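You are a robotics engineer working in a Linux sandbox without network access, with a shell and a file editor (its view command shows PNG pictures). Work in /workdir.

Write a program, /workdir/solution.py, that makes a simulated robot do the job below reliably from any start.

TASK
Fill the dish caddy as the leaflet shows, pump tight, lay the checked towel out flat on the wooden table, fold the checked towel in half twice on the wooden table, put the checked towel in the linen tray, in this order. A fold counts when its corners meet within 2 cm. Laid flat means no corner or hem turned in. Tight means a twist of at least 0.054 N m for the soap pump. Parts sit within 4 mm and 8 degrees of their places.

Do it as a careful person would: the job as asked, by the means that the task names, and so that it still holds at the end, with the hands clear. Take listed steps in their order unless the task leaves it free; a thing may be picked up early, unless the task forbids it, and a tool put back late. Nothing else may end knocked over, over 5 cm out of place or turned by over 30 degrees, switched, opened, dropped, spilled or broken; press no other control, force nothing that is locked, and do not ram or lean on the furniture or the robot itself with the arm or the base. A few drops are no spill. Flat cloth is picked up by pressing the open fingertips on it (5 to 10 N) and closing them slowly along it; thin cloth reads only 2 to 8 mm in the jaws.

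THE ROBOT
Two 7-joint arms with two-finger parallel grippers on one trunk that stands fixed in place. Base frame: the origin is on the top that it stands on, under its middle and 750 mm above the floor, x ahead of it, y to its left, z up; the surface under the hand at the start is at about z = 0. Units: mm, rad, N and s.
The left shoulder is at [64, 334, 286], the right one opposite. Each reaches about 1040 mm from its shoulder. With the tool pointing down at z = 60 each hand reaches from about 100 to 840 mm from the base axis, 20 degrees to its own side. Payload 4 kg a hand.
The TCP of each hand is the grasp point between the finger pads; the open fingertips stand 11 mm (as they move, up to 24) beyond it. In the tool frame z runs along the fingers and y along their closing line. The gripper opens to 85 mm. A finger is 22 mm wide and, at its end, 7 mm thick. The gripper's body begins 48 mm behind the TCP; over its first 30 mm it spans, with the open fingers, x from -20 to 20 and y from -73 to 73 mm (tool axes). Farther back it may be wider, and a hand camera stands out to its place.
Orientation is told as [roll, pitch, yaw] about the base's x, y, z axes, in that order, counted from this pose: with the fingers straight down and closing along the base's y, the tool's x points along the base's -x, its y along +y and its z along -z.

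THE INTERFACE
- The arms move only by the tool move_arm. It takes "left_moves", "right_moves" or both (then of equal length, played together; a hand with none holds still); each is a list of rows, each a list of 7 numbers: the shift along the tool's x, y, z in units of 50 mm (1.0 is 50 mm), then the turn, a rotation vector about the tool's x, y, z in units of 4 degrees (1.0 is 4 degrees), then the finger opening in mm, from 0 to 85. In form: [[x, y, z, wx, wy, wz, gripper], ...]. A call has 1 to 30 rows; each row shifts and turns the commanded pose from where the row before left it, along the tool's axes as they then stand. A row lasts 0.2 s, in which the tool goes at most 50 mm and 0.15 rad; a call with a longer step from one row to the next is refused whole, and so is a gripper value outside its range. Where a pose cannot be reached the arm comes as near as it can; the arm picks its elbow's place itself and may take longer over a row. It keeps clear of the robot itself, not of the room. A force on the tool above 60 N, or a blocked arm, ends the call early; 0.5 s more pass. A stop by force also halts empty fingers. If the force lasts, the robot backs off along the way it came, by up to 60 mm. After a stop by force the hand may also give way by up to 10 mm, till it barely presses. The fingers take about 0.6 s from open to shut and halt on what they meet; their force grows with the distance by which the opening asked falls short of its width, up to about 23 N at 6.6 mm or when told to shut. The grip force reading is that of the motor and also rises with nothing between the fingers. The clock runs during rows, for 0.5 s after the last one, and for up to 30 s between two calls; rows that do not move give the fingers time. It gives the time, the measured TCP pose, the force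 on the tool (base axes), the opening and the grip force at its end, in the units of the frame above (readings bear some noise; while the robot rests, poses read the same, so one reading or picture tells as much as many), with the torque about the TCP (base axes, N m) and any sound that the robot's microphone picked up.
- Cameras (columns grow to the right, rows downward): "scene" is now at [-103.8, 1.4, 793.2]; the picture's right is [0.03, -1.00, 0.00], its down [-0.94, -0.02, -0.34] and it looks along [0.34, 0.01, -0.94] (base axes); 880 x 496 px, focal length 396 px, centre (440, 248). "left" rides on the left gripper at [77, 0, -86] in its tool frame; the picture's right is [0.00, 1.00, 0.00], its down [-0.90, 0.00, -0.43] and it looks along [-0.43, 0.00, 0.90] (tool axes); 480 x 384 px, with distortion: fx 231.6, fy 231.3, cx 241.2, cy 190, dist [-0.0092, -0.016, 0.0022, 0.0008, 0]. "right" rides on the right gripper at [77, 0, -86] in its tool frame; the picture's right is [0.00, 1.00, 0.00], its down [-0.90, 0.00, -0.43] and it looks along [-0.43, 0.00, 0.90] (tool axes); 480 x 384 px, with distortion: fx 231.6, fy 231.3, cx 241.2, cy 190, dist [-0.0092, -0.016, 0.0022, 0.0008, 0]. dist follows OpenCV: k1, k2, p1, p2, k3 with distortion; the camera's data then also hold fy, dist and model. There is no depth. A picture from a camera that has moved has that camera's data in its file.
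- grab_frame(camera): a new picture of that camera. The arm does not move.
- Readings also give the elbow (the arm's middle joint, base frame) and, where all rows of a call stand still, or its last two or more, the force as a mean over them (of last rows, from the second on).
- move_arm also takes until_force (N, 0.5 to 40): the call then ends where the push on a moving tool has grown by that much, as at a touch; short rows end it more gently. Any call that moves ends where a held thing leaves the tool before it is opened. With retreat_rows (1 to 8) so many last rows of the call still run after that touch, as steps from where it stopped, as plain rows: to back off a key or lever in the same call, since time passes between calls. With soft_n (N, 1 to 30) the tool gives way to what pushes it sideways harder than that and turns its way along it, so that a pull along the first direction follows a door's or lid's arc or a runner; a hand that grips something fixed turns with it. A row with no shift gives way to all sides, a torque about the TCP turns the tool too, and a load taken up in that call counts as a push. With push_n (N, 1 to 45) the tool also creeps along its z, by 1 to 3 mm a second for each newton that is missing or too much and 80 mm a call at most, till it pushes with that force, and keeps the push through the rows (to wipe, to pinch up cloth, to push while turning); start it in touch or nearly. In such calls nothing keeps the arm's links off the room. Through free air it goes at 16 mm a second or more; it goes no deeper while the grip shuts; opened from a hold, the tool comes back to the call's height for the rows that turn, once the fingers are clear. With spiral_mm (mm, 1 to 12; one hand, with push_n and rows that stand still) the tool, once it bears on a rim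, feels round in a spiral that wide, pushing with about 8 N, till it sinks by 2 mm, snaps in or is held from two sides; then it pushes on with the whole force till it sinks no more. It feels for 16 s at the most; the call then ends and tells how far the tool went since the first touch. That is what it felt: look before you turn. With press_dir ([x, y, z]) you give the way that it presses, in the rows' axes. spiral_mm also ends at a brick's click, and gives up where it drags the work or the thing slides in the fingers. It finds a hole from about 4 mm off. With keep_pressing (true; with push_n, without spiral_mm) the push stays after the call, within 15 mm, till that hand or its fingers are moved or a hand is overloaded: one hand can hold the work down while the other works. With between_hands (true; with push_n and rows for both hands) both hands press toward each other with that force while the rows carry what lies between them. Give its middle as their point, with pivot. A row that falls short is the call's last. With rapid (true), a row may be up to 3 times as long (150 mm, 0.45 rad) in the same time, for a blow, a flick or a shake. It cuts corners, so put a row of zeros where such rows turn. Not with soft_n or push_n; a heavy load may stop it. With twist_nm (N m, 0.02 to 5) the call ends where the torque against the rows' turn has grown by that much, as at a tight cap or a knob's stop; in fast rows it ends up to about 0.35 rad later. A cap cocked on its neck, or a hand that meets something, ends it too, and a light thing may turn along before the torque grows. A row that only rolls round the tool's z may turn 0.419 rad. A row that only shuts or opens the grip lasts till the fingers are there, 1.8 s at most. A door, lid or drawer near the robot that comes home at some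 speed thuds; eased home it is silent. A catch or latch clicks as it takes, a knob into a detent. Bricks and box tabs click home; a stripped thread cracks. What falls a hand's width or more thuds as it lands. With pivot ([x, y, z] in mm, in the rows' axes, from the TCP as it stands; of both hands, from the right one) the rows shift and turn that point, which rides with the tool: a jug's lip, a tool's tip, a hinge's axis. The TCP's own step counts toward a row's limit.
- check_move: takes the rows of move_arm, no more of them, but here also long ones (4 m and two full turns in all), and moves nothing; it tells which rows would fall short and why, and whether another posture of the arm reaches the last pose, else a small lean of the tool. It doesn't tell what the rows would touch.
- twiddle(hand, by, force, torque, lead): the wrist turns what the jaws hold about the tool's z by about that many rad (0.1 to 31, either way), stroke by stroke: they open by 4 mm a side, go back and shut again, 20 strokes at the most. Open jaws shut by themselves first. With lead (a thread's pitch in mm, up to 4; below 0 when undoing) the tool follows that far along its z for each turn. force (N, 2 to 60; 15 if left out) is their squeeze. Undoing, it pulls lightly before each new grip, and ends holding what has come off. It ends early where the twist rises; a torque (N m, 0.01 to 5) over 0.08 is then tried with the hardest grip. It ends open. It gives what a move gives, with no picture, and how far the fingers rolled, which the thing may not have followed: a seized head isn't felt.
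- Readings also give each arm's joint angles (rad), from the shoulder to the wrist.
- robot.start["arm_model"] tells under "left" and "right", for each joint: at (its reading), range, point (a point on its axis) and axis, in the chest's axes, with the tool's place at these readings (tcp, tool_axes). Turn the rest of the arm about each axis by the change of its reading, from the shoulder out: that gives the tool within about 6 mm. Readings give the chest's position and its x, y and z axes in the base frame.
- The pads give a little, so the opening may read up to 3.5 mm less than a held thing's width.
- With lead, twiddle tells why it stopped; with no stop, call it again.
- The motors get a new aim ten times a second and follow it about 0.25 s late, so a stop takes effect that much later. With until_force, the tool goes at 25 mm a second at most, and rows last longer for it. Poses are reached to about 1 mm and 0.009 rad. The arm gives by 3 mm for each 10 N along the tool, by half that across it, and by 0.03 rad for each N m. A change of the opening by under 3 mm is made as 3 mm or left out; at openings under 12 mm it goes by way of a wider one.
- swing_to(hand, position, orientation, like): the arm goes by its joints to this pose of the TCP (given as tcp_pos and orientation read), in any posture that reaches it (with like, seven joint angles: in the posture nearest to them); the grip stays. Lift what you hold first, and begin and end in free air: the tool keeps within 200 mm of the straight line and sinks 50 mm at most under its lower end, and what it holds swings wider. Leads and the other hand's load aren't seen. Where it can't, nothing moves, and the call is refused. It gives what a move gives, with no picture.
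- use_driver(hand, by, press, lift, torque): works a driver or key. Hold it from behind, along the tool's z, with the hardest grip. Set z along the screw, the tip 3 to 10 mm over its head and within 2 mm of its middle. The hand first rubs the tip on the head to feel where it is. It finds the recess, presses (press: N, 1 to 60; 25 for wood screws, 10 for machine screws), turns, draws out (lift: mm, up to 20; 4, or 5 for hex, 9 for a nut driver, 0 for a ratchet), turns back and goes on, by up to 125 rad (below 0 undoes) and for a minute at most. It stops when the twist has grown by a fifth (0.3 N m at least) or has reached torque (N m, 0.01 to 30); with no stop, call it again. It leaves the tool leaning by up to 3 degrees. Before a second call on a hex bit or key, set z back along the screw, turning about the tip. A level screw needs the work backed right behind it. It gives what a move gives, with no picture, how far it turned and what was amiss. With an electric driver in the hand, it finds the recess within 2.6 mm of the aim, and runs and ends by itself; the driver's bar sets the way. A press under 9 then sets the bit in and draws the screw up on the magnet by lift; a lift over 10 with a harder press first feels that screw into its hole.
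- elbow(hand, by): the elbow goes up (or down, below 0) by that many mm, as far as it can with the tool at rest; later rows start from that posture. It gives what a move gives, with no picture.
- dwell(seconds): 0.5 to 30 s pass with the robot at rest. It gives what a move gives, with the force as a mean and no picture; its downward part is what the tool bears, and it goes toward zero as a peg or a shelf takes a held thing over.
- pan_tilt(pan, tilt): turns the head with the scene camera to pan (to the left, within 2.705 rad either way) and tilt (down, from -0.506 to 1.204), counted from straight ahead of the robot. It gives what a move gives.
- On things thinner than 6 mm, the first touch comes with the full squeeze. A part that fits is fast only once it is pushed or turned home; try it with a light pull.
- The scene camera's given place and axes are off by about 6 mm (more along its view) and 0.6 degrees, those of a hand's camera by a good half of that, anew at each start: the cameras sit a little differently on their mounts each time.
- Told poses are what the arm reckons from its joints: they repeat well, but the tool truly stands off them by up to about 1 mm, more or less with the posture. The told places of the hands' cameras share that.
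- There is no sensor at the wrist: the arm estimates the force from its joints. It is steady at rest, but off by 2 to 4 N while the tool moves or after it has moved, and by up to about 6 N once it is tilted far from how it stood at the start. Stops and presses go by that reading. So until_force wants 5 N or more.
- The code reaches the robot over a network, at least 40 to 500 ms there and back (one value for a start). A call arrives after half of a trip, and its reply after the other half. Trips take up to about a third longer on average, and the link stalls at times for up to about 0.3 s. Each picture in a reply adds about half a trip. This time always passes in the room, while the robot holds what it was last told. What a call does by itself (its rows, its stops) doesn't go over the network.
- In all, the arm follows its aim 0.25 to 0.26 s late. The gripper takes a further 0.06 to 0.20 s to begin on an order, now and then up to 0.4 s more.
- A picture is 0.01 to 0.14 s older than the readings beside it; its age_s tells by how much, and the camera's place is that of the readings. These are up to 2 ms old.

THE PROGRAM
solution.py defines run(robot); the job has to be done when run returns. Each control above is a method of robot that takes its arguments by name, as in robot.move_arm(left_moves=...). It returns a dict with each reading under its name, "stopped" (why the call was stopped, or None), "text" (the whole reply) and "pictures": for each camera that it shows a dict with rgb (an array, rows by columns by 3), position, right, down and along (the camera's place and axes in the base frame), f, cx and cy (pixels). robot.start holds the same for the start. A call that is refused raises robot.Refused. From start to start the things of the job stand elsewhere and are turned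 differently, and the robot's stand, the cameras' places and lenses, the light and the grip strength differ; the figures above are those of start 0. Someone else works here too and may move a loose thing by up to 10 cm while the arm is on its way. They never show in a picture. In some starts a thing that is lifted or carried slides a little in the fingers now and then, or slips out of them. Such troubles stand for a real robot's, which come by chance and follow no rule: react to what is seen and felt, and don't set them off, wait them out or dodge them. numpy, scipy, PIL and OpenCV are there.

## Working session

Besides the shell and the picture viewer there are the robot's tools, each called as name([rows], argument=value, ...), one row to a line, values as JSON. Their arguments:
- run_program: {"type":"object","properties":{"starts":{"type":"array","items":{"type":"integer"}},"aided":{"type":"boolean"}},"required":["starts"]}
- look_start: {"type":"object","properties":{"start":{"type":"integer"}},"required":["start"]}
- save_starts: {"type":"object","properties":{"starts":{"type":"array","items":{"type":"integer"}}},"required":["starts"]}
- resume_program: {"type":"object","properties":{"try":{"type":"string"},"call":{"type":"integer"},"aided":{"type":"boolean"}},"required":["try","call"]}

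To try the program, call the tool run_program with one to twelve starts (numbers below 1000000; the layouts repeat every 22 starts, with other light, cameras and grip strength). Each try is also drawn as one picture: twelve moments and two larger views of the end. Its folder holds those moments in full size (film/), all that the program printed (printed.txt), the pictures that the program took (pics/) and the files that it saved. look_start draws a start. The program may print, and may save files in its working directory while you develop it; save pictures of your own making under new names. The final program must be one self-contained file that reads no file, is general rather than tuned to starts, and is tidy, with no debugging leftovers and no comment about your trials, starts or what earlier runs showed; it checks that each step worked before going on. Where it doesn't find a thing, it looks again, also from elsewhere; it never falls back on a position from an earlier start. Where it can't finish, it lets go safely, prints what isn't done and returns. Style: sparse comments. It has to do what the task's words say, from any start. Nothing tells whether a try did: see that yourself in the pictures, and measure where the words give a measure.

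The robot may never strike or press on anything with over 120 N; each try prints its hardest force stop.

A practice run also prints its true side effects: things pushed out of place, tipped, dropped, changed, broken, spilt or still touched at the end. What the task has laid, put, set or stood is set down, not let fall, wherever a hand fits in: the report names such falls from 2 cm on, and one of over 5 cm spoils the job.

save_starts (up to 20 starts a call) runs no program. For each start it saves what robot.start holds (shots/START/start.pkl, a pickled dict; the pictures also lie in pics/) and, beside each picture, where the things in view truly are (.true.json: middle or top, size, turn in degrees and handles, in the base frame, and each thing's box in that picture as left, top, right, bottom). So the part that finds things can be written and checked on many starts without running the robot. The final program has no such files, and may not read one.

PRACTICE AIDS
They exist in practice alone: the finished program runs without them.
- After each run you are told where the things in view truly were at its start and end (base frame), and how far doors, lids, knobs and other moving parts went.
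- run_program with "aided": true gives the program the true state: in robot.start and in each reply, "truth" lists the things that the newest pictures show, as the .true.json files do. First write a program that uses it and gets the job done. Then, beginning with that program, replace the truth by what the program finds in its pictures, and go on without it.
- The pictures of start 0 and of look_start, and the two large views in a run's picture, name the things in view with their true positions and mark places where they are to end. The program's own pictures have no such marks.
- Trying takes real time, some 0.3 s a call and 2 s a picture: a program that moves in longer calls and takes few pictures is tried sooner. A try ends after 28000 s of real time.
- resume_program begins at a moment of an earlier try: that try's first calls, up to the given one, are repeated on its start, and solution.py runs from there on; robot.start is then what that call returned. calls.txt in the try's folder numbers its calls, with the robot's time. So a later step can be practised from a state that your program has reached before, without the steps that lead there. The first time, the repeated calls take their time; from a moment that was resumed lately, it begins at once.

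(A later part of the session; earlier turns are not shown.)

View /workdir/out/sheet0.png

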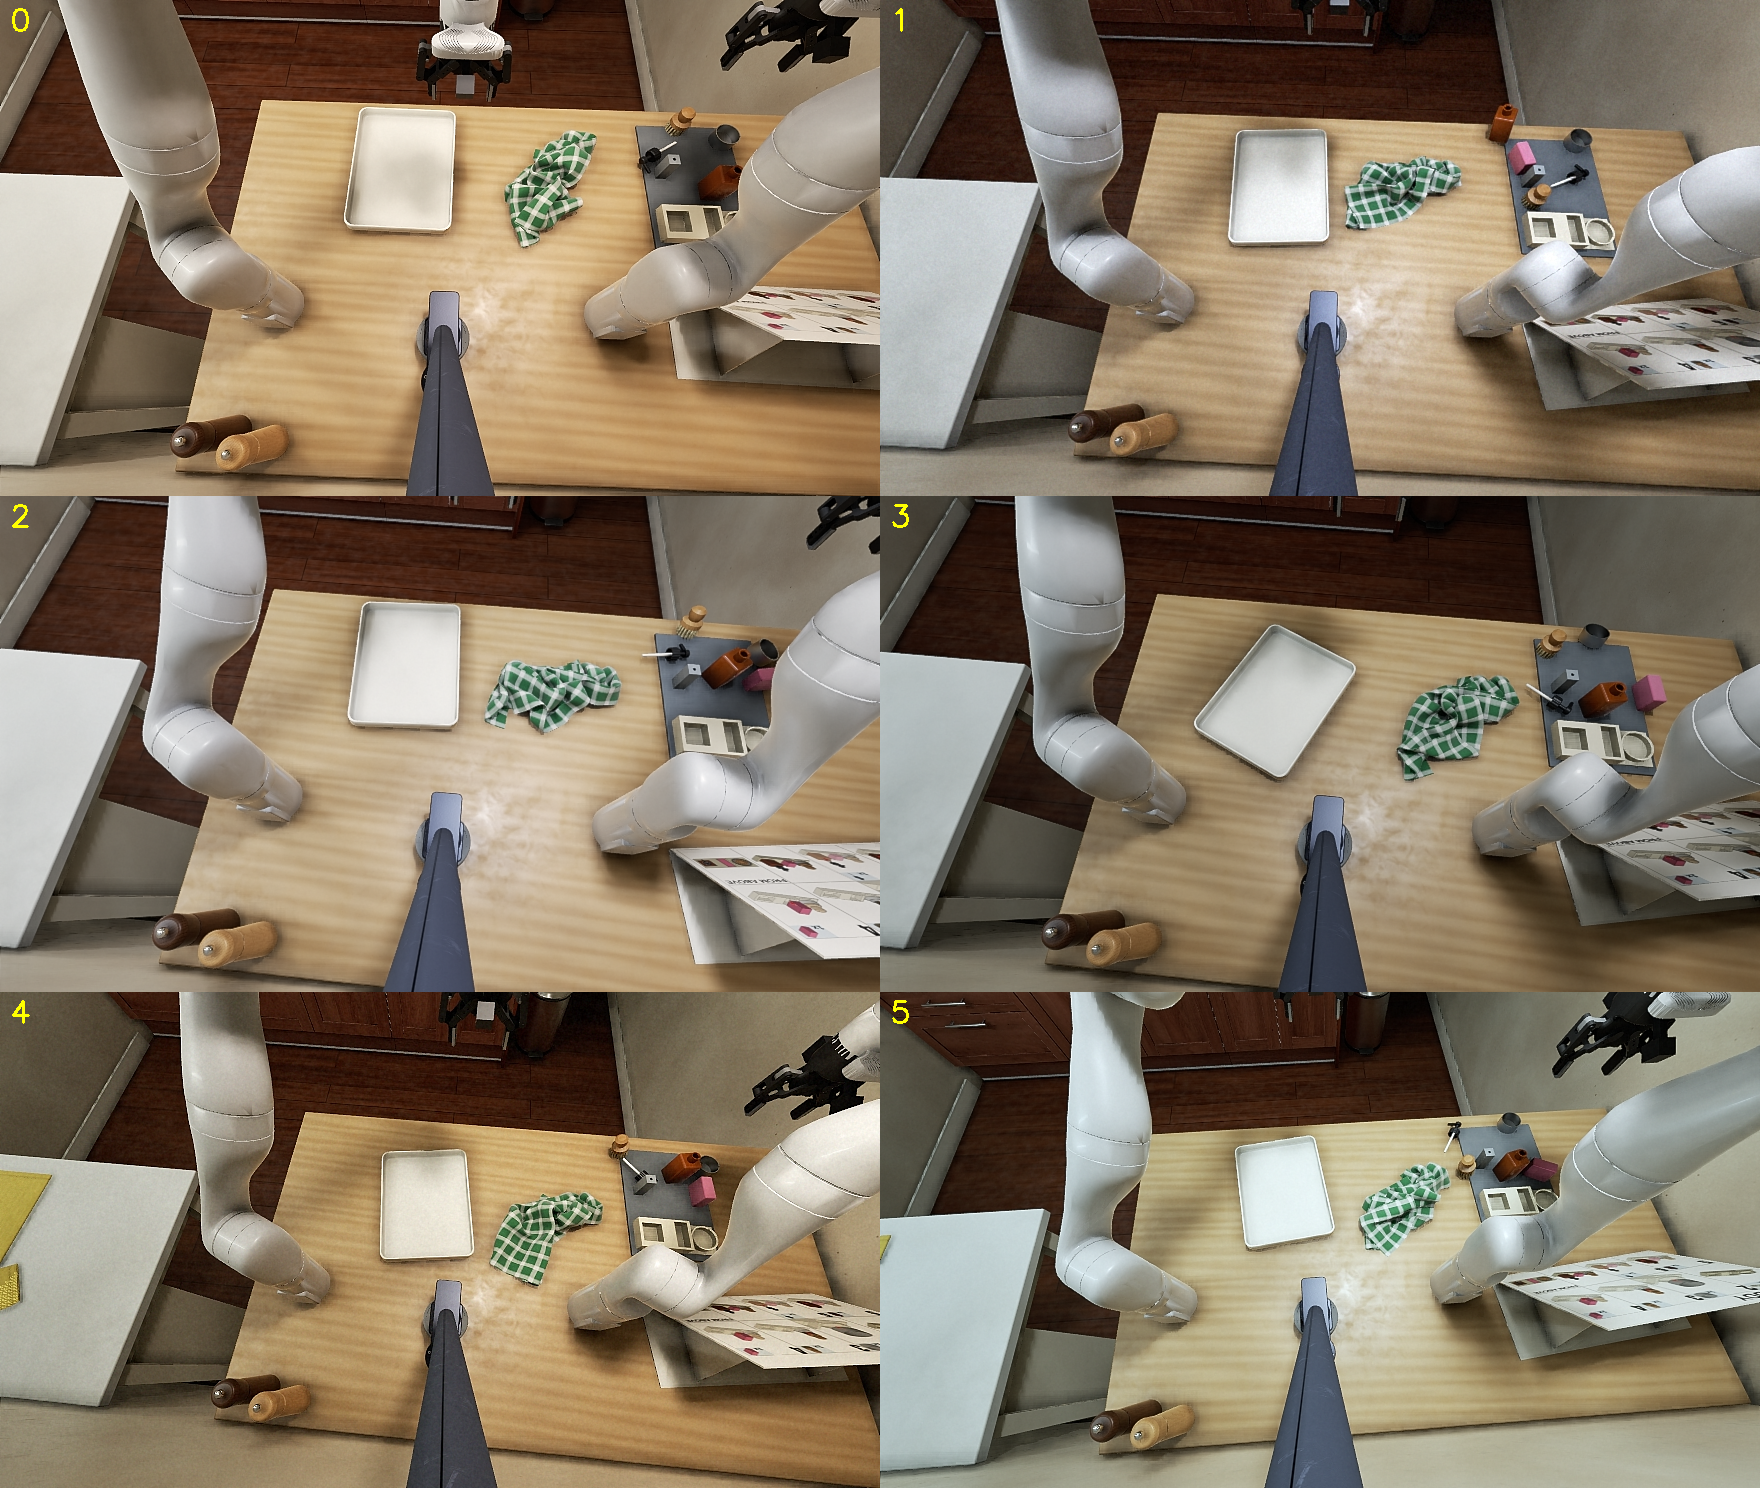

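```bash
cd /workdir; cat > dev/tr.py <<'E'
import json
for n in ['drip cup','palm brush','dish sponge','soap flask','soap pump','checked towel']:
  print(n)
  for s in range(22):
    th={}
    for ss in (s,s+22):
      if ss<40:
        for c in ('scene','left','right'):
          for t in json.load(open(f'shots/{ss}/pics/000_{c}.true.json'))['things']: th.setdefault(t['name'],t)
    t=th.get(n)
    if not t: print(s,None); continue
    if 'towel' in n: print(s,t['centre'],t['top_z'],t['lies_open'],[[int(x) for x in c] for c in t['own_corners']])
    else: print(s,[int(x) for x in t['centre']],t['size'] if s==0 else '',t['yaw'],t['tilt'],t['foot_top_z'])
names=set()
for ss in range(40):
  for c in ('scene','left','right'):
    for t in json.load(open(f'shots/{ss}/pics/000_{c}.true.json'))['things']: names.add((t['name'],str(t.get('size'))))
print(sorted(names))
E
python3 dev/tr.py
```

```text
drip cup
0 [484, -642, 23] [55.0, 55.0, 30.0] -109.0 0 [8.0, 38.0]
1 [511, -626, 23]  0.0 0 [8.0, 38.0]
2 [481, -675, 22]  130.0 17 [-4.0, 48.0]
3 [534, -581, 21]  169.0 15 [-2.0, 44.0]
4 [473, -667, 23]  -98.0 0 [8.0, 38.0]
5 [518, -598, 23]  10.0 0 [8.0, 38.0]
6 [504, -612, 23]  -116.0 0 [8.0, 38.0]
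7 [481, -604, 23]  128.0 0 [8.0, 38.0]
8 [523, -605, 23]  -4.0 0 [8.0, 38.0]
9 [457, -679, 21]  -73.0 15 [-2.0, 44.0]
10 [482, -679, 21]  165.0 15 [-2.0, 45.0]
11 [479, -603, 23]  180.0 0 [8.0, 38.0]
12 [506, -645, 23]  42.0 0 [8.0, 38.0]
13 [375, -665, 23]  4.0 0 [8.0, 38.0]
14 [467, -589, 23]  174.0 0 [8.0, 38.0]
15 [518, -596, 23]  108.0 0 [8.0, 38.0]
16 [503, -606, 23]  60.0 0 [8.0, 38.0]
17 [537, -567, 21]  40.0 13 [-3.0, 44.0]
18 [480, -620, 23]  90.0 0 [8.0, 38.0]
19 [522, -608, 23]  -4.0 0 [8.0, 38.0]
20 [517, -660, 23]  48.0 0 [8.0, 38.0]
21 [497, -633, 23]  174.0 0 [8.0, 38.0]
palm brush
0 [516, -540, 41] [44.0, 44.0, 66.0] -167.0 0 [8.0, 74.0]
1 [338, -488, 41]  -78.0 0 [8.0, 74.0]
2 [542, -522, 38]  -52.0 16 [-3.0, 78.0]
3 [490, -471, 41]  161.0 0 [8.0, 74.0]
4 [511, -437, 38]  -94.0 21 [-1.0, 78.0]
5 [374, -434, 38]  -81.0 17 [-1.0, 77.0]
6 [463, -517, 41]  70.0 0 [8.0, 74.0]
7 [471, -479, 41]  126.0 0 [8.0, 74.0]
8 [520, -497, 41]  97.0 0 [8.0, 74.0]
9 [504, -451, 41]  153.0 0 [8.0, 74.0]
10 [531, -434, 37]  171.0 16 [-1.0, 76.0]
11 [345, -615, 41]  -147.0 0 [8.0, 74.0]
12 [385, -629, 41]  60.0 0 [8.0, 74.0]
13 [421, -393, 22]  177.0 90 [-9.0, 52.0]
14 [413, -436, 38]  32.0 20 [-3.0, 79.0]
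15 [436, -539, 41]  14.0 0 [8.0, 74.0]
16 [471, -383, 38]  -46.0 16 [-3.0, 78.0]
17 [500, -459, 41]  -36.0 0 [8.0, 74.0]
18 [475, -433, 37]  -145.0 16 [-3.0, 78.0]
19 [443, -554, 41]  -73.0 0 [8.0, 74.0]
20 [471, -498, 41]  -23.0 0 [8.0, 74.0]
21 [517, -540, 41]  -125.0 0 [8.0, 74.0]
dish sponge
0 [353, -680, 32] [28.0, 64.0, 52.0] -57.0 14 [0.0, 65.0]
1 [444, -470, 34]  -78.0 0 [8.0, 60.0]
2 [404, -658, 34]  11.0 0 [8.0, 60.0]
3 [383, -666, 34]  -89.0 0 [8.0, 60.0]
4 [387, -635, 34]  90.0 0 [8.0, 60.0]
5 [348, -629, 34]  154.0 0 [8.0, 60.0]
6 [396, -588, 34]  -89.0 0 [8.0, 60.0]
7 [387, -635, 34]  90.0 0 [8.0, 60.0]
8 [374, -631, 34]  106.0 0 [8.0, 60.0]
9 [375, -708, 14]  100.0 90 [0.0, 28.0]
10 [389, -654, 34]  -82.0 0 [8.0, 60.0]
11 [404, -515, 34]  -14.0 0 [8.0, 60.0]
12 [513, -440, 33]  -174.0 12 [0.0, 65.0]
13 [503, -409, 14]  -91.0 90 [0.0, 28.0]
14 [405, -669, 34]  -151.0 0 [8.0, 60.0]
15 [391, -649, 34]  178.0 0 [8.0, 60.0]
16 [417, -603, 34]  -100.0 0 [8.0, 60.0]
17 [378, -647, 34]  -77.0 0 [8.0, 60.0]
18 [377, -540, 34]  -40.0 0 [8.0, 60.0]
19 [421, -676, 33]  145.0 14 [0.0, 67.0]
20 [346, -664, 34]  -122.0 0 [8.0, 60.0]
21 [383, -712, 14]  96.0 90 [0.0, 28.0]
soap flask
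0 [346, -587, 57] [46.0, 46.0, 97.0] 87.0 0 [8.0, 105.0]
1 [536, -430, 53]  66.0 13 [0.0, 105.0]
2 [412, -566, 57]  -147.0 0 [8.0, 105.0]
3 [347, -552, 57]  -79.0 0 [8.0, 105.0]
4 [444, -581, 57]  99.0 0 [8.0, 105.0]
5 [357, -543, 57]  -165.0 0 [8.0, 105.0]
6 [469, -384, 23]  9.0 90 [0.0, 46.0]
7 [395, -549, 57]  123.0 0 [8.0, 105.0]
8 [453, -584, 57]  -98.0 0 [8.0, 105.0]
9 [503, -529, 57]  130.0 0 [8.0, 105.0]
10 [487, -596, 57]  -122.0 0 [8.0, 105.0]
11 [511, -534, 57]  172.0 0 [8.0, 105.0]
12 [390, -560, 57]  90.0 0 [8.0, 105.0]
13 [470, -669, 57]  -13.0 0 [8.0, 105.0]
14 [349, -572, 57]  132.0 0 [8.0, 105.0]
15 [365, -551, 57]  -175.0 0 [8.0, 105.0]
16 [403, -481, 57]  -179.0 0 [8.0, 105.0]
17 [450, -558, 57]  -56.0 0 [8.0, 105.0]
18 [473, -539, 57]  -139.0 0 [8.0, 105.0]
19 [435, -387, 23]  18.0 90 [0.0, 46.0]
20 [395, -538, 57]  -35.0 0 [8.0, 105.0]
21 [365, -545, 57]  155.0 0 [8.0, 105.0]
soap pump
0 [433, -488, 20] [30.0, 47.0, 104.0] -148.0 90 [0.0, 41.0]
1 [405, -580, 20]  25.0 90 [0.0, 41.0]
2 [464, -457, 20]  8.0 90 [0.0, 41.0]
3 [364, -459, 20]  -35.0 90 [0.0, 41.0]
4 [446, -488, 20]  -50.0 90 [0.0, 41.0]
5 [491, -421, 9]  72.0 80 [-26.0, 43.0]
6 [347, -419, 12]  98.0 90 [-8.0, 33.0]
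7 [361, -460, 28]  107.0 115 [-11.0, 66.0]
8 [368, -510, 20]  -124.0 90 [0.0, 41.0]
9 [424, -543, 20]  141.0 90 [0.0, 41.0]
10 [335, -531, 20]  -4.0 90 [0.0, 41.0]
11 [377, -395, 14]  -90.0 90 [-3.0, 31.0]
12 [445, -507, 20]  173.0 90 [0.0, 41.0]
13 [323, -529, 20]  167.0 90 [0.0, 41.0]
14 [352, -455, 20]  -49.0 90 [0.0, 41.0]
15 [335, -460, 18]  132.0 90 [-9.0, 44.0]
16 [528, -484, 14]  46.0 95 [-10.0, 39.0]
17 [419, -492, 20]  100.0 90 [0.0, 41.0]
18 [348, -431, 20]  34.0 90 [0.0, 41.0]
19 [360, -456, 12]  174.0 90 [-8.0, 33.0]
20 [396, -450, 12]  -131.0 90 [-8.0, 33.0]
21 [506, -460, 18]  61.0 90 [-9.0, 44.0]
checked towel
0 [363.0, -236.0, 21.0] 67.0 0.2 [[432, -297, 1], [440, -201, 21], [220, -204, 1], [291, -288, 1]]
1 [367.0, -182.0, 20.0] 73.0 0.22 [[379, -284, 1], [458, -228, 6], [250, -95, 1], [249, -77, 16]]
2 [348.0, -212.0, 19.0] 64.0 0.21 [[358, -307, 1], [424, -245, 3], [250, -109, 1], [285, -129, 4]]
3 [300.0, -263.0, 20.0] 60.0 0.23 [[348, -368, 1], [397, -266, 5], [168, -212, 1], [266, -254, 15]]
4 [265.0, -244.0, 20.0] 73.0 0.25 [[305, -334, 1], [362, -233, 1], [162, -178, 1], [111, -226, 2]]
5 [288.0, -255.0, 18.0] 62.0 0.23 [[342, -347, 1], [378, -260, 1], [159, -184, 1], [141, -191, 1]]
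6 [294.0, -237.0, 21.0] 70.0 0.23 [[316, -332, 1], [388, -273, 14], [191, -128, 1], [191, -162, 1]]
7 [275.0, -228.0, 19.0] 64.0 0.22 [[319, -322, 1], [369, -229, 22], [141, -181, 1], [156, -148, 20]]
8 [293.0, -249.0, 19.0] 58.0 0.22 [[351, -329, 1], [364, -235, 2], [148, -225, 1], [211, -225, 14]]
9 [378.0, -246.0, 20.0] 58.0 0.22 [[416, -331, 1], [472, -251, 10], [243, -187, 1], [254, -187, 5]]
10 [293.0, -211.0, 18.0] 53.0 0.27 [[314, -314, 1], [388, -256, 33], [197, -99, 1], [227, -174, 12]]
11 [279.0, -154.0, 19.0] 57.0 0.22 [[296, -255, 1], [351, -168, 1], [151, -86, 1], [312, -149, 51]]
12 [353.0, -195.0, 17.0] 51.0 0.23 [[434, -274, 1], [441, -175, 4], [202, -182, 2], [306, -155, 26]]
13 [254.0, -257.0, 19.0] 66.0 0.23 [[301, -340, 1], [350, -249, 20], [135, -198, 8], [119, -196, 17]]
14 [340.0, -213.0, 19.0] 62.0 0.22 [[382, -313, 1], [411, -209, 1], [206, -163, 1], [330, -127, 19]]
15 [337.0, -186.0, 17.0] 57.0 0.24 [[368, -277, 1], [423, -202, 9], [205, -114, 3], [258, -71, 39]]
16 [364.0, -156.0, 18.0] 58.0 0.26 [[448, -215, 1], [462, -116, 11], [223, -130, 1], [283, -206, 7]]
17 [277.0, -191.0, 19.0] 63.0 0.22 [[309, -286, 1], [372, -231, 14], [154, -107, 1], [177, -204, 6]]
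18 [284.0, -217.0, 18.0] 58.0 0.24 [[310, -309, 1], [369, -235, 1], [173, -147, 1], [156, -154, 6]]
19 [243.0, -218.0, 19.0] 60.0 0.24 [[282, -324, 1], [339, -228, 6], [109, -164, 1], [119, -182, 2]]
20 [305.0, -192.0, 20.0] 71.0 0.23 [[327, -290, 1], [383, -211, 2], [188, -97, 1], [189, -140, 1]]
21 [370.0, -204.0, 19.0] 60.0 0.23 [[418, -291, 1], [470, -203, 16], [243, -159, 1], [325, -187, 23]]
[('caddy board', '[220.0, 320.0, 70.0]'), ('caddy leaflet', '[420.0, 193.0, 265.0]'), ('checked towel', 'None'), ('dish caddy', '[198.0, 78.0, 28.0]'), ('dish sponge', '[28.0, 64.0, 52.0]'), ('drip cup', '[55.0, 55.0, 30.0]'), ('linen tray', '[230.0, 310.0, 28.0]'), ('palm brush', '[44.0, 44.0, 66.0]'), ('soap flask', '[46.0, 46.0, 97.0]'), ('soap pump', '[30.0, 47.0, 104.0]'), ('towel tray', '[222.0, 302.0]'), ('wooden table', '[1380.0, 800.0]')]
```

View /workdir/out/sheet1.png

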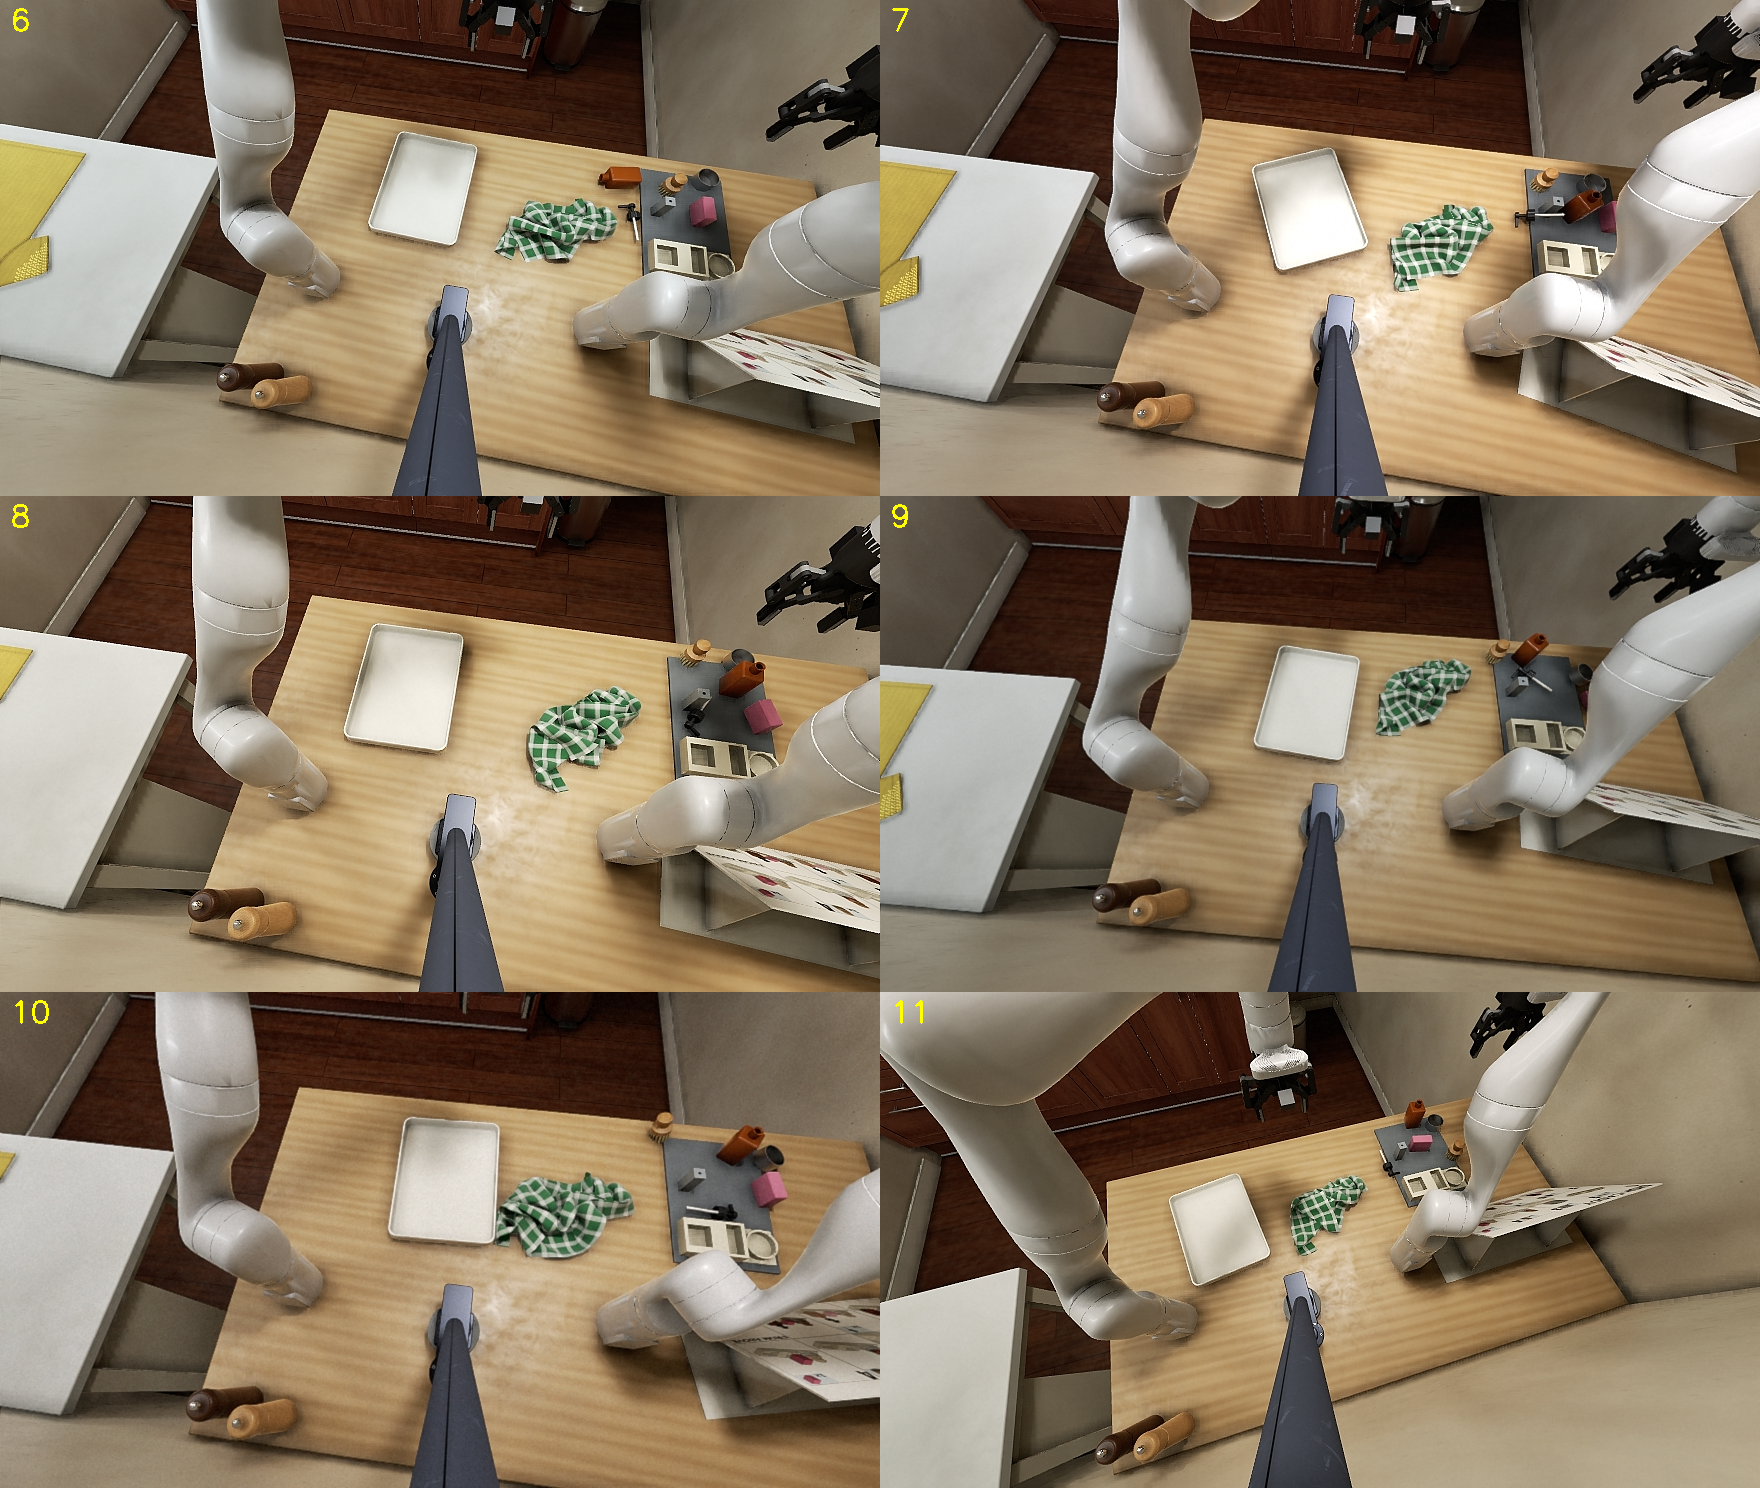

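```bash
cd /workdir; cat > dev/base0.py <<'E'
import math, time
import numpy as np, cv2
from scipy.spatial.transform import Rotation as Rot
R0=np.diag([-1.,1.,-1.])
def rot(v): return Rot.from_rotvec(np.asarray(v,float)).as_matrix()
def rpy(r,p,y): return Rot.from_euler('xyz',[r,p,y]).as_matrix()@R0
class Bot:
    def __init__(s,robot):
        s.r=robot; s.last=robot.start; s.g={'left':85,'right':85}
    def pose(s,h): return np.array(s.last[h+'_tcp_pos'],float), rpy(*s.last[h+'_orientation'])
    def rows(s,h,p,R,g=None,step=45,n=None):
        p0,Ra=s.pose(h); rv=Rot.from_matrix(Ra.T@R).as_rotvec()
        n=n or max(1,int(math.ceil(max(np.linalg.norm(p-p0)/step,np.linalg.norm(rv)/.14))))
        out=[]
        for i in range(n):
            Ri=Ra@rot(rv*i/n)
            out.append([*(Ri.T@(p-p0)/n/50),*(rv/n/math.radians(4)),s.g[h] if g is None else g])
        return [[float(x) for x in r] for r in out]
    def go(s,h,p,R,g=None,step=45,**k):
        if g is not None: s.g[h]=g
        rows=s.rows(h,np.array(p,float),R,g,step)
        for i in range(0,len(rows),30):
            s.last=s.r.move_arm(**{h+'_moves':rows[i:i+30]},**k)
        return s.last
E
cat dev/base0.py > solution.py; cat >> solution.py <<'E'
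def run(robot):
    b=Bot(robot)
    t=time.time()
    r=b.go('right',[400,-520,330],rpy(0,0,0)); print(r['text'],list(r.keys()),list(r['pictures']),time.time()-t)
    r=b.go('right',[330,-640,330],rpy(0,0,-1.5)); print(r['text'])
    r=b.go('right',[300,-660,330],rpy(0,0,-3.1)); print(r['text'])
    r=robot.grab_frame(camera='right'); print(r['text'],list(r.keys()))
    for y in (-560,-670,-780):
        r=b.go('right',[170,y,240],rpy(0,-0.55,-3.1)); print(r['text'])
        robot.grab_frame(camera='right')
    r=b.go('right',[330,-640,330],rpy(0,0,-1.5))
    r=b.go('right',[450,-300,330],rpy(0,0,0))
    r=robot.pan_tilt(pan=-1.4,tilt=0.85); print(r['text'])
    robot.grab_frame(camera='scene')
    r=robot.pan_tilt(pan=-0.8,tilt=0.85)
    robot.grab_frame(camera='scene')
    for p in ([330,-560,200],[440,-560,200],[300,-560,130]):
        b.go('right',p,rpy(0,0,0))
        robot.grab_frame(camera='right')
E
```

```text
(no output)
```

run_program(starts=[0], aided=true)

```text
start 0: the program ran to its end; ended at 25 s after 22 calls; force stops 0; side effects: none; picture: runs/004_start0/film.png
truly, at the start (base frame, mm): drip cup middle [484.0, -642.0, 23.0], turned -109.0 degrees; palm brush middle [516.0, -540.0, 41.0], turned -167.0 degrees; dish sponge middle [353.0, -680.0, 32.0], turned -57.0 degrees; soap flask middle [346.0, -587.0, 57.0], turned 87.0 degrees; soap pump middle [433.0, -488.0, 20.0], turned -148.0 degrees; checked towel middle [363.0, -236.0, 21.0], its own corners [[432.0, -297.0, 1.0], [440.0, -201.0, 21.0], [220.0, -204.0, 1.0], [291.0, -288.0, 1.0]], 20% lying open; wooden table top [165.0, -230.0, 0.0], turned -90.0 degrees; towel tray top [382.0, 102.0, 4.0], turned 89.0 degrees; linen tray middle [382.0, 102.0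, 14.0], turned 89.0 degrees; caddy board middle [365.0, -560.0, 35.0], turned 90.0 degrees; dish caddy middle [260.0, -560.0, 22.0], turned 90.0 degrees
truly, at the end (base frame, mm): drip cup middle [484.0, -642.0, 23.0], turned -109.0 degrees; palm brush middle [516.0, -540.0, 41.0], turned -167.0 degrees; dish sponge middle [353.0, -680.0, 32.0], turned -57.0 degrees; soap flask middle [346.0, -587.0, 57.0], turned 87.0 degrees; soap pump middle [433.0, -488.0, 20.0], turned -148.0 degrees; checked towel middle [363.0, -236.0, 21.0], its own corners [[432.0, -297.0, 1.0], [440.0, -201.0, 21.0], [220.0, -204.0, 1.0], [291.0, -288.0, 1.0]], 20% lying open; wooden table top [165.0, -230.0, 0.0], turned -90.0 degrees; towel tray top [382.0, 102.0, 4.0], turned 89.0 degrees; dish caddy middle [260.0, -560.0, 22.0], turned 90.0 degrees; caddy board middle [365.0, -560.0, 35.0], turned 90.0 degrees; caddy leaflet middle [35.0, -664.0, 133.0], turned 89.0 degrees; linen tray middle [382.0, 102.0, 14.0], turned 89.0 degrees
-0.2]
left_wrist_torque: [-0.09, 0.01, -0.03]
left_width: 85.2
left_grip_force: 0.1
left_joint angles: [0.749, 0.421, -0.122, 1.456, 0.052, 1.269, 2.265]
left_elbow: [189.0, 218.0, 669.9]
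right_tcp_pos: [306.9, -640.7, 321.4]
right_orientation: [-0.014, -0.044, -1.941]
right_wrist_force: [1.9, -1.2, 0.3]
right_wrist_torque: [0.18, 0.32, 0.01]
right_width: 85.2
right_grip_force: 0.1
right_joint angles: [-0.086, 1.077, 2.185, 1.604, -0.96, 2.039, -3.065]
right_elbow: [430.0, -378.0, 481.0]
right hand out of reach, approached as far as the arm can: row 1 (row 1: joint 6, 7 at its end (1 is at the shoulder); short by 11.0 mm and 0.105 rad)
right joints allow a turn about the tool's z of: [0.0, -6.283]
chest position: [0.0, -0.0, 285.9]
chest axes: [[1.0, 0.0, 0.0], [0.0, 1.0, 0.0], [0.0, 0.0, 1.0]]
head pan, tilt: [0.026, 1.222]
t: 9.0
left_tcp_pos: [375.7, -17.6, 267.7]
left_orientation: [0.0, 0.0, 0.0]
left_wrist_force: [0.0, 0.1, -0.1]
left_wrist_torque: [-0.09, 0.0, -0.02]
left_width: 85.2
left_grip_force: 0.0
left_joint angles: [0.749, 0.421, -0.122, 1.456, 0.052, 1.269, 2.265]
left_elbow: [189.0, 218.0, 669.9]
right_tcp_pos: [303.4, -643.1, 318.7]
right_orientation: [-0.019, -0.056, -1.958]
right_wrist_force: [1.4, 0.2, 0.9]
right_wrist_torque: [0.01, 0.25, -0.06]
right_width: 85.2
right_grip_force: 0.0
right_joint angles: [-0.101, 1.1, 2.204, 1.611, -0.969, 2.049, -3.058]
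right_elbow: [434.0, -384.0, 472.1]
right hand out of reach, approached as far as the arm can: row 1 (row 1: joint 6, 7 at its end (1 is at the shoulder); short by 18.0 mm and 0.122 rad)
right joints allow a turn about the tool's z of: [0.0, -6.283]
chest position: [0.0, -0.0, 285.9]
chest axes: [[1.0, 0.0, 0.0], [0.0, 1.0, 0.0], [0.0, 0.0, 1.0]]
head pan, tilt: [0.026, 1.222]
t: 16.1
left_tcp_pos: [375.7, -17.6, 267.7]
left_orientation: [0.0, 0.0, 0.0]
left_wrist_force: [0.1, 0.1, -0.1]
left_wrist_torque: [-0.08, 0.01, -0.04]
left_width: 85.2
left_grip_force: 0.1
left_joint angles: [0.749, 0.421, -0.122, 1.456, 0.052, 1.269, 2.265]
left_elbow: [189.0, 218.0, 669.9]
right_tcp_pos: [449.5, -299.8, 329.8]
right_orientation: [0.004, 0.0, 0.002]
right_wrist_force: [4.4, 0.4, 2.3]
right_wrist_torque: [-0.13, 0.59, -0.08]
right_width: 85.2
right_grip_force: 0.0
right_joint angles: [1.011, 0.78, 1.883, 1.592, -0.754, 1.775, -2.34]
right_elbow: [231.1, -82.9, 581.0]
chest position: [0.0, -0.0, 285.9]
chest axes: [[1.0, 0.0, 0.0], [0.0, 1.0, 0.0], [0.0, 0.0, 1.0]]
head pan, tilt: [-1.4, 0.852]
```

```bash
cd /workdir; ls runs/004_start0 runs/004_start0/pics | tr '\n' ' '; cat runs/004_start0/calls.txt | cut -c1-150; head -32 runs/004_start0/printed.txt
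```

```text
runs/004_start0: calls.txt film film.png pics printed.txt solution.py  runs/004_start0/pics: 000_left.json 000_left.png 000_right.json 000_right.png 000_scene.json 000_scene.png 005_right.json 005_right.png 007_right.json 007_right.png 009_right.json 009_right.png 011_right.json 011_right.png 017_scene.json 017_scene.png 019_scene.json 019_scene.png 021_right.json 021_right.png 023_right.json 023_right.png 026_right.json 026_right.png 1 0.8 s move_arm
2 3.7 s move_arm
3 5.2 s move_arm
4 5.5 s grab_frame
5 6.5 s move_arm
6 6.7 s grab_frame
7 7.7 s move_arm
8 8.0 s grab_frame
9 9.0 s move_arm
10 9.2 s grab_frame
11 10.8 s move_arm
12 13.9 s move_arm
13 16.1 s pan_tilt
14 16.3 s grab_frame
15 18.0 s pan_tilt
16 18.2 s grab_frame
17 20.6 s move_arm
18 20.8 s grab_frame
19 22.4 s move_arm
20 22.6 s grab_frame
21 24.4 s move_arm
22 24.6 s grab_frame
t: 0.8
left_tcp_pos: [375.7, -17.5, 267.7]
left_orientation: [0.0, 0.0, 0.0]
left_wrist_force: [0.0, 0.3, -0.1]
left_wrist_torque: [-0.1, 0.02, -0.04]
left_width: 85.2
left_grip_force: 0.1
left_joint angles: [0.749, 0.421, -0.122, 1.456, 0.052, 1.269, 2.265]
left_elbow: [189.0, 217.7, 670.2]
right_tcp_pos: [399.9, -520.2, 330.2]
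right_orientation: [0.0, 0.0, 0.0]
right_wrist_force: [1.5, 1.7, 1.4]
right_wrist_torque: [-0.26, 0.3, -0.09]
right_width: 85.2
right_grip_force: 0.0
right_joint angles: [0.124, 0.227, 0.813, 1.588, -0.168, 1.398, -2.436]
right_elbow: [160.0, -324.9, 695.1]
right joints allow a turn about the tool's z of: [1.396, -5.76]
chest position: [0.0, -0.0, 285.9]
chest axes: [[1.0, 0.0, 0.0], [0.0, 1.0, 0.0], [0.0, 0.0, 1.0]]
head pan, tilt: [0.026, 1.222] ['stopped', 'text', 't', 'left_tcp_pos', 'left_orientation', 'left_wrist_force', 'left_wrist_torque', 'left_width', 'left_grip_force', 'left_joint angles', 'left_elbow', 'right_tcp_pos', 'right_orientation', 'right_wrist_force', 'right_wrist_torque', 'right_width', 'right_grip_force', 'right_joint angles', 'right_elbow', "right joints allow a turn about the tool's z of", 'chest position', 'chest axes', 'head pan, tilt', 'truth', 'pictures'] [] 0.5960564613342285
t: 3.7
left_tcp_pos: [375.7, -17.6, 267.7]
left_orientation: [0.0, 0.0, 0.0]
left_wrist_force: [0.0, 0.2, -0.2]
left_wrist_torque: [-0.1, 0.01, -0.02]
left_width: 85.2
left_grip_force: 0.1
left_joint angles: [0.749, 0.421, -0.122, 1.456, 0.052, 1.269, 2.265]
left_elbow: [189.0, 217.7, 670.2]
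right_tcp_pos: [330.1, -640.4, 330.5]
right_orientation: [-0.002, -0.003, -1.498]
```

View /workdir/runs/004_start0/film.png

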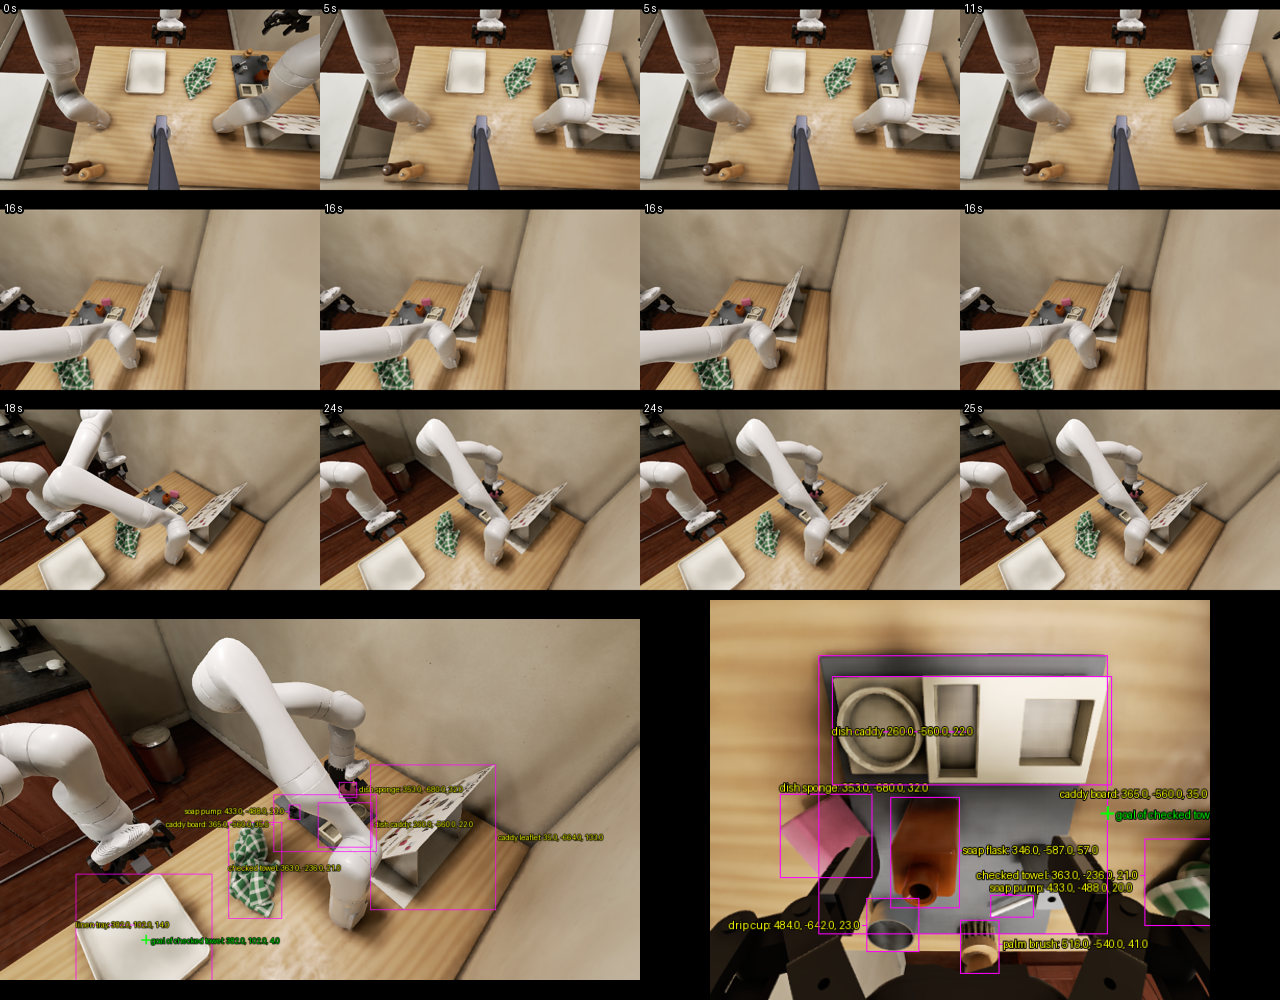

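```bash
cd /workdir; cat dev/base0.py > solution.py; cat >> solution.py <<'E'
def run(robot):
    b=Bot(robot)
    def sh(r): print(r['right_tcp_pos'],r['right_orientation'],r['right_joint angles'],r['right_elbow'],r['stopped'],[l for l in r['text'].split('\n') if 'reach' in l])
    r=b.go('right',[400,-520,330],rpy(0,0,0))
    r=b.go('right',[380,-640,330],rpy(0,0,1.5)); sh(r)
    r=b.go('right',[350,-660,330],rpy(0,0,3.1)); sh(r)
    r=b.go('right',[250,-670,260],rpy(0,-0.55,3.1)); sh(r)
    r=robot.grab_frame(camera='right')
    for p in ([140,-560,220],[140,-670,220],[140,-770,220],[170,-770,150],[170,-670,150],[170,-560,150]):
        r=b.go('right',p,rpy(0,-0.55,3.1)); sh(r)
        robot.grab_frame(camera='right')
    r=b.go('right',[250,-670,260],rpy(0,-0.55,3.1)); sh(r)
E
```

```text
(no output)
```

run_program(starts=[0])

```text
start 0: the program ran to its end; ended at 21 s after 18 calls; force stops 0; side effects: none; picture: runs/005_start0/film.png
truly, at the start (base frame, mm): drip cup middle [484.0, -642.0, 23.0], turned -109.0 degrees; palm brush middle [516.0, -540.0, 41.0], turned -167.0 degrees; dish sponge middle [353.0, -680.0, 32.0], turned -57.0 degrees; soap flask middle [346.0, -587.0, 57.0], turned 87.0 degrees; soap pump middle [433.0, -488.0, 20.0], turned -148.0 degrees; checked towel middle [363.0, -236.0, 21.0], its own corners [[432.0, -297.0, 1.0], [440.0, -201.0, 21.0], [220.0, -204.0, 1.0], [291.0, -288.0, 1.0]], 20% lying open; wooden table top [165.0, -230.0, 0.0], turned -90.0 degrees; towel tray top [382.0, 102.0, 4.0], turned 89.0 degrees; linen tray middle [382.0, 102.0, 14.0], turned 89.0 degrees; caddy board middle [365.0, -560.0, 35.0], turned 90.0 degrees; dish caddy middle [260.0, -560.0, 22.0], turned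 90.0 degrees
truly, at the end (base frame, mm): drip cup middle [484.0, -642.0, 23.0], turned -109.0 degrees; palm brush middle [516.0, -540.0, 41.0], turned -167.0 degrees; dish sponge middle [353.0, -680.0, 32.0], turned -57.0 degrees; soap flask middle [346.0, -587.0, 57.0], turned 87.0 degrees; soap pump middle [433.0, -488.0, 20.0], turned -148.0 degrees; checked towel middle [363.0, -236.0, 21.0], its own corners [[432.0, -297.0, 1.0], [440.0, -201.0, 21.0], [220.0, -204.0, 1.0], [291.0, -288.0, 1.0]], 20% lying open; wooden table top [165.0, -230.0, 0.0], turned -90.0 degrees; towel tray top [382.0, 102.0, 4.0], turned 89.0 degrees; caddy leaflet middle [35.0, -664.0, 133.0], turned 89.0 degrees; dish caddy middle [260.0, -560.0, 22.0], turned 90.0 degrees; linen tray middle [382.0, 102.0, 14.0], turned 89.0 degrees; caddy board middle [365.0, -560.0, 35.0], turned 90.0 degrees
[381.0, -640.0, 330.2] [0.004, 0.002, 1.501] [-0.379, 0.351, 0.572, 1.4, -0.183, 1.449, -0.695] [195.0, -390.9, 679.7] None []
[349.3, -659.9, 330.8] [0.002, 0.001, 3.101] [-0.651, 0.307, 0.284, 1.421, -0.086, 1.424, 0.895] [159.1, -412.8, 685.9] None []
[249.8, -669.3, 259.6] [-0.002, -0.544, 3.098] [-0.564, 0.52, 0.346, 1.491, 0.232, 1.531, 0.803] [234.9, -447.9, 649.9] None []
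[139.6, -559.4, 219.5] [0.002, -0.553, 3.098] [-0.49, 0.255, 0.349, 2.063, 0.319, 1.255, 0.639] [152.9, -386.0, 693.0] None []
[140.2, -670.3, 220.0] [0.0, -0.555, 3.096] [-0.675, 0.431, 0.401, 1.798, 0.318, 1.26, 0.876] [194.9, -446.2, 667.2] None []
[140.6, -770.2, 220.1] [-0.004, -0.546, 3.107] [-0.833, 0.602, 0.401, 1.499, 0.281, 1.321, 1.056] [217.1, -511.8, 631.0] None []
[170.3, -769.4, 150.2] [0.006, -0.551, 3.093] [-0.798, 0.724, 0.38, 1.532, 0.25, 1.204, 0.953] [252.0, -535.1, 599.0] None []
[169.8, -670.6, 150.3] [0.002, -0.546, 3.105] [-0.634, 0.576, 0.401, 1.836, 0.262, 1.1, 0.817] [243.0, -472.1, 637.1] None []
[170.1, -559.6, 150.6] [0.0, -0.548, 3.096] [-0.44, 0.44, 0.372, 2.093, 0.248, 1.056, 0.599] [220.9, -412.1, 666.0] None []
[251.0, -670.7, 259.2] [-0.003, -0.55, 3.098] [-0.545, 0.531, 0.38, 1.482, 0.22, 1.532, 0.817] [241.2, -445.9, 648.0] None []
```

```bash
cd /workdir; ls runs/005_start0/pics/*png; python3 -c "
import cv2,glob,numpy as np
f=sorted(glob.glob('runs/005_start0/pics/*_right.png'))[1:]
ims=[cv2.resize(cv2.imread(x)[::-1,::-1][100:],None,fx=1.4,fy=1.4,interpolation=cv2.INTER_CUBIC) for x in f]
cv2.imwrite('out/a.png',np.vstack([np.hstack(ims[0:2]),np.hstack(ims[2:4]),np.hstack(ims[4:6])]))
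"
```

```text
runs/005_start0/pics/000_left.png
runs/005_start0/pics/000_right.png
runs/005_start0/pics/000_scene.png
runs/005_start0/pics/006_right.png
runs/005_start0/pics/008_right.png
runs/005_start0/pics/011_right.png
runs/005_start0/pics/013_right.png
runs/005_start0/pics/015_right.png
runs/005_start0/pics/017_right.png
runs/005_start0/pics/020_right.png
```

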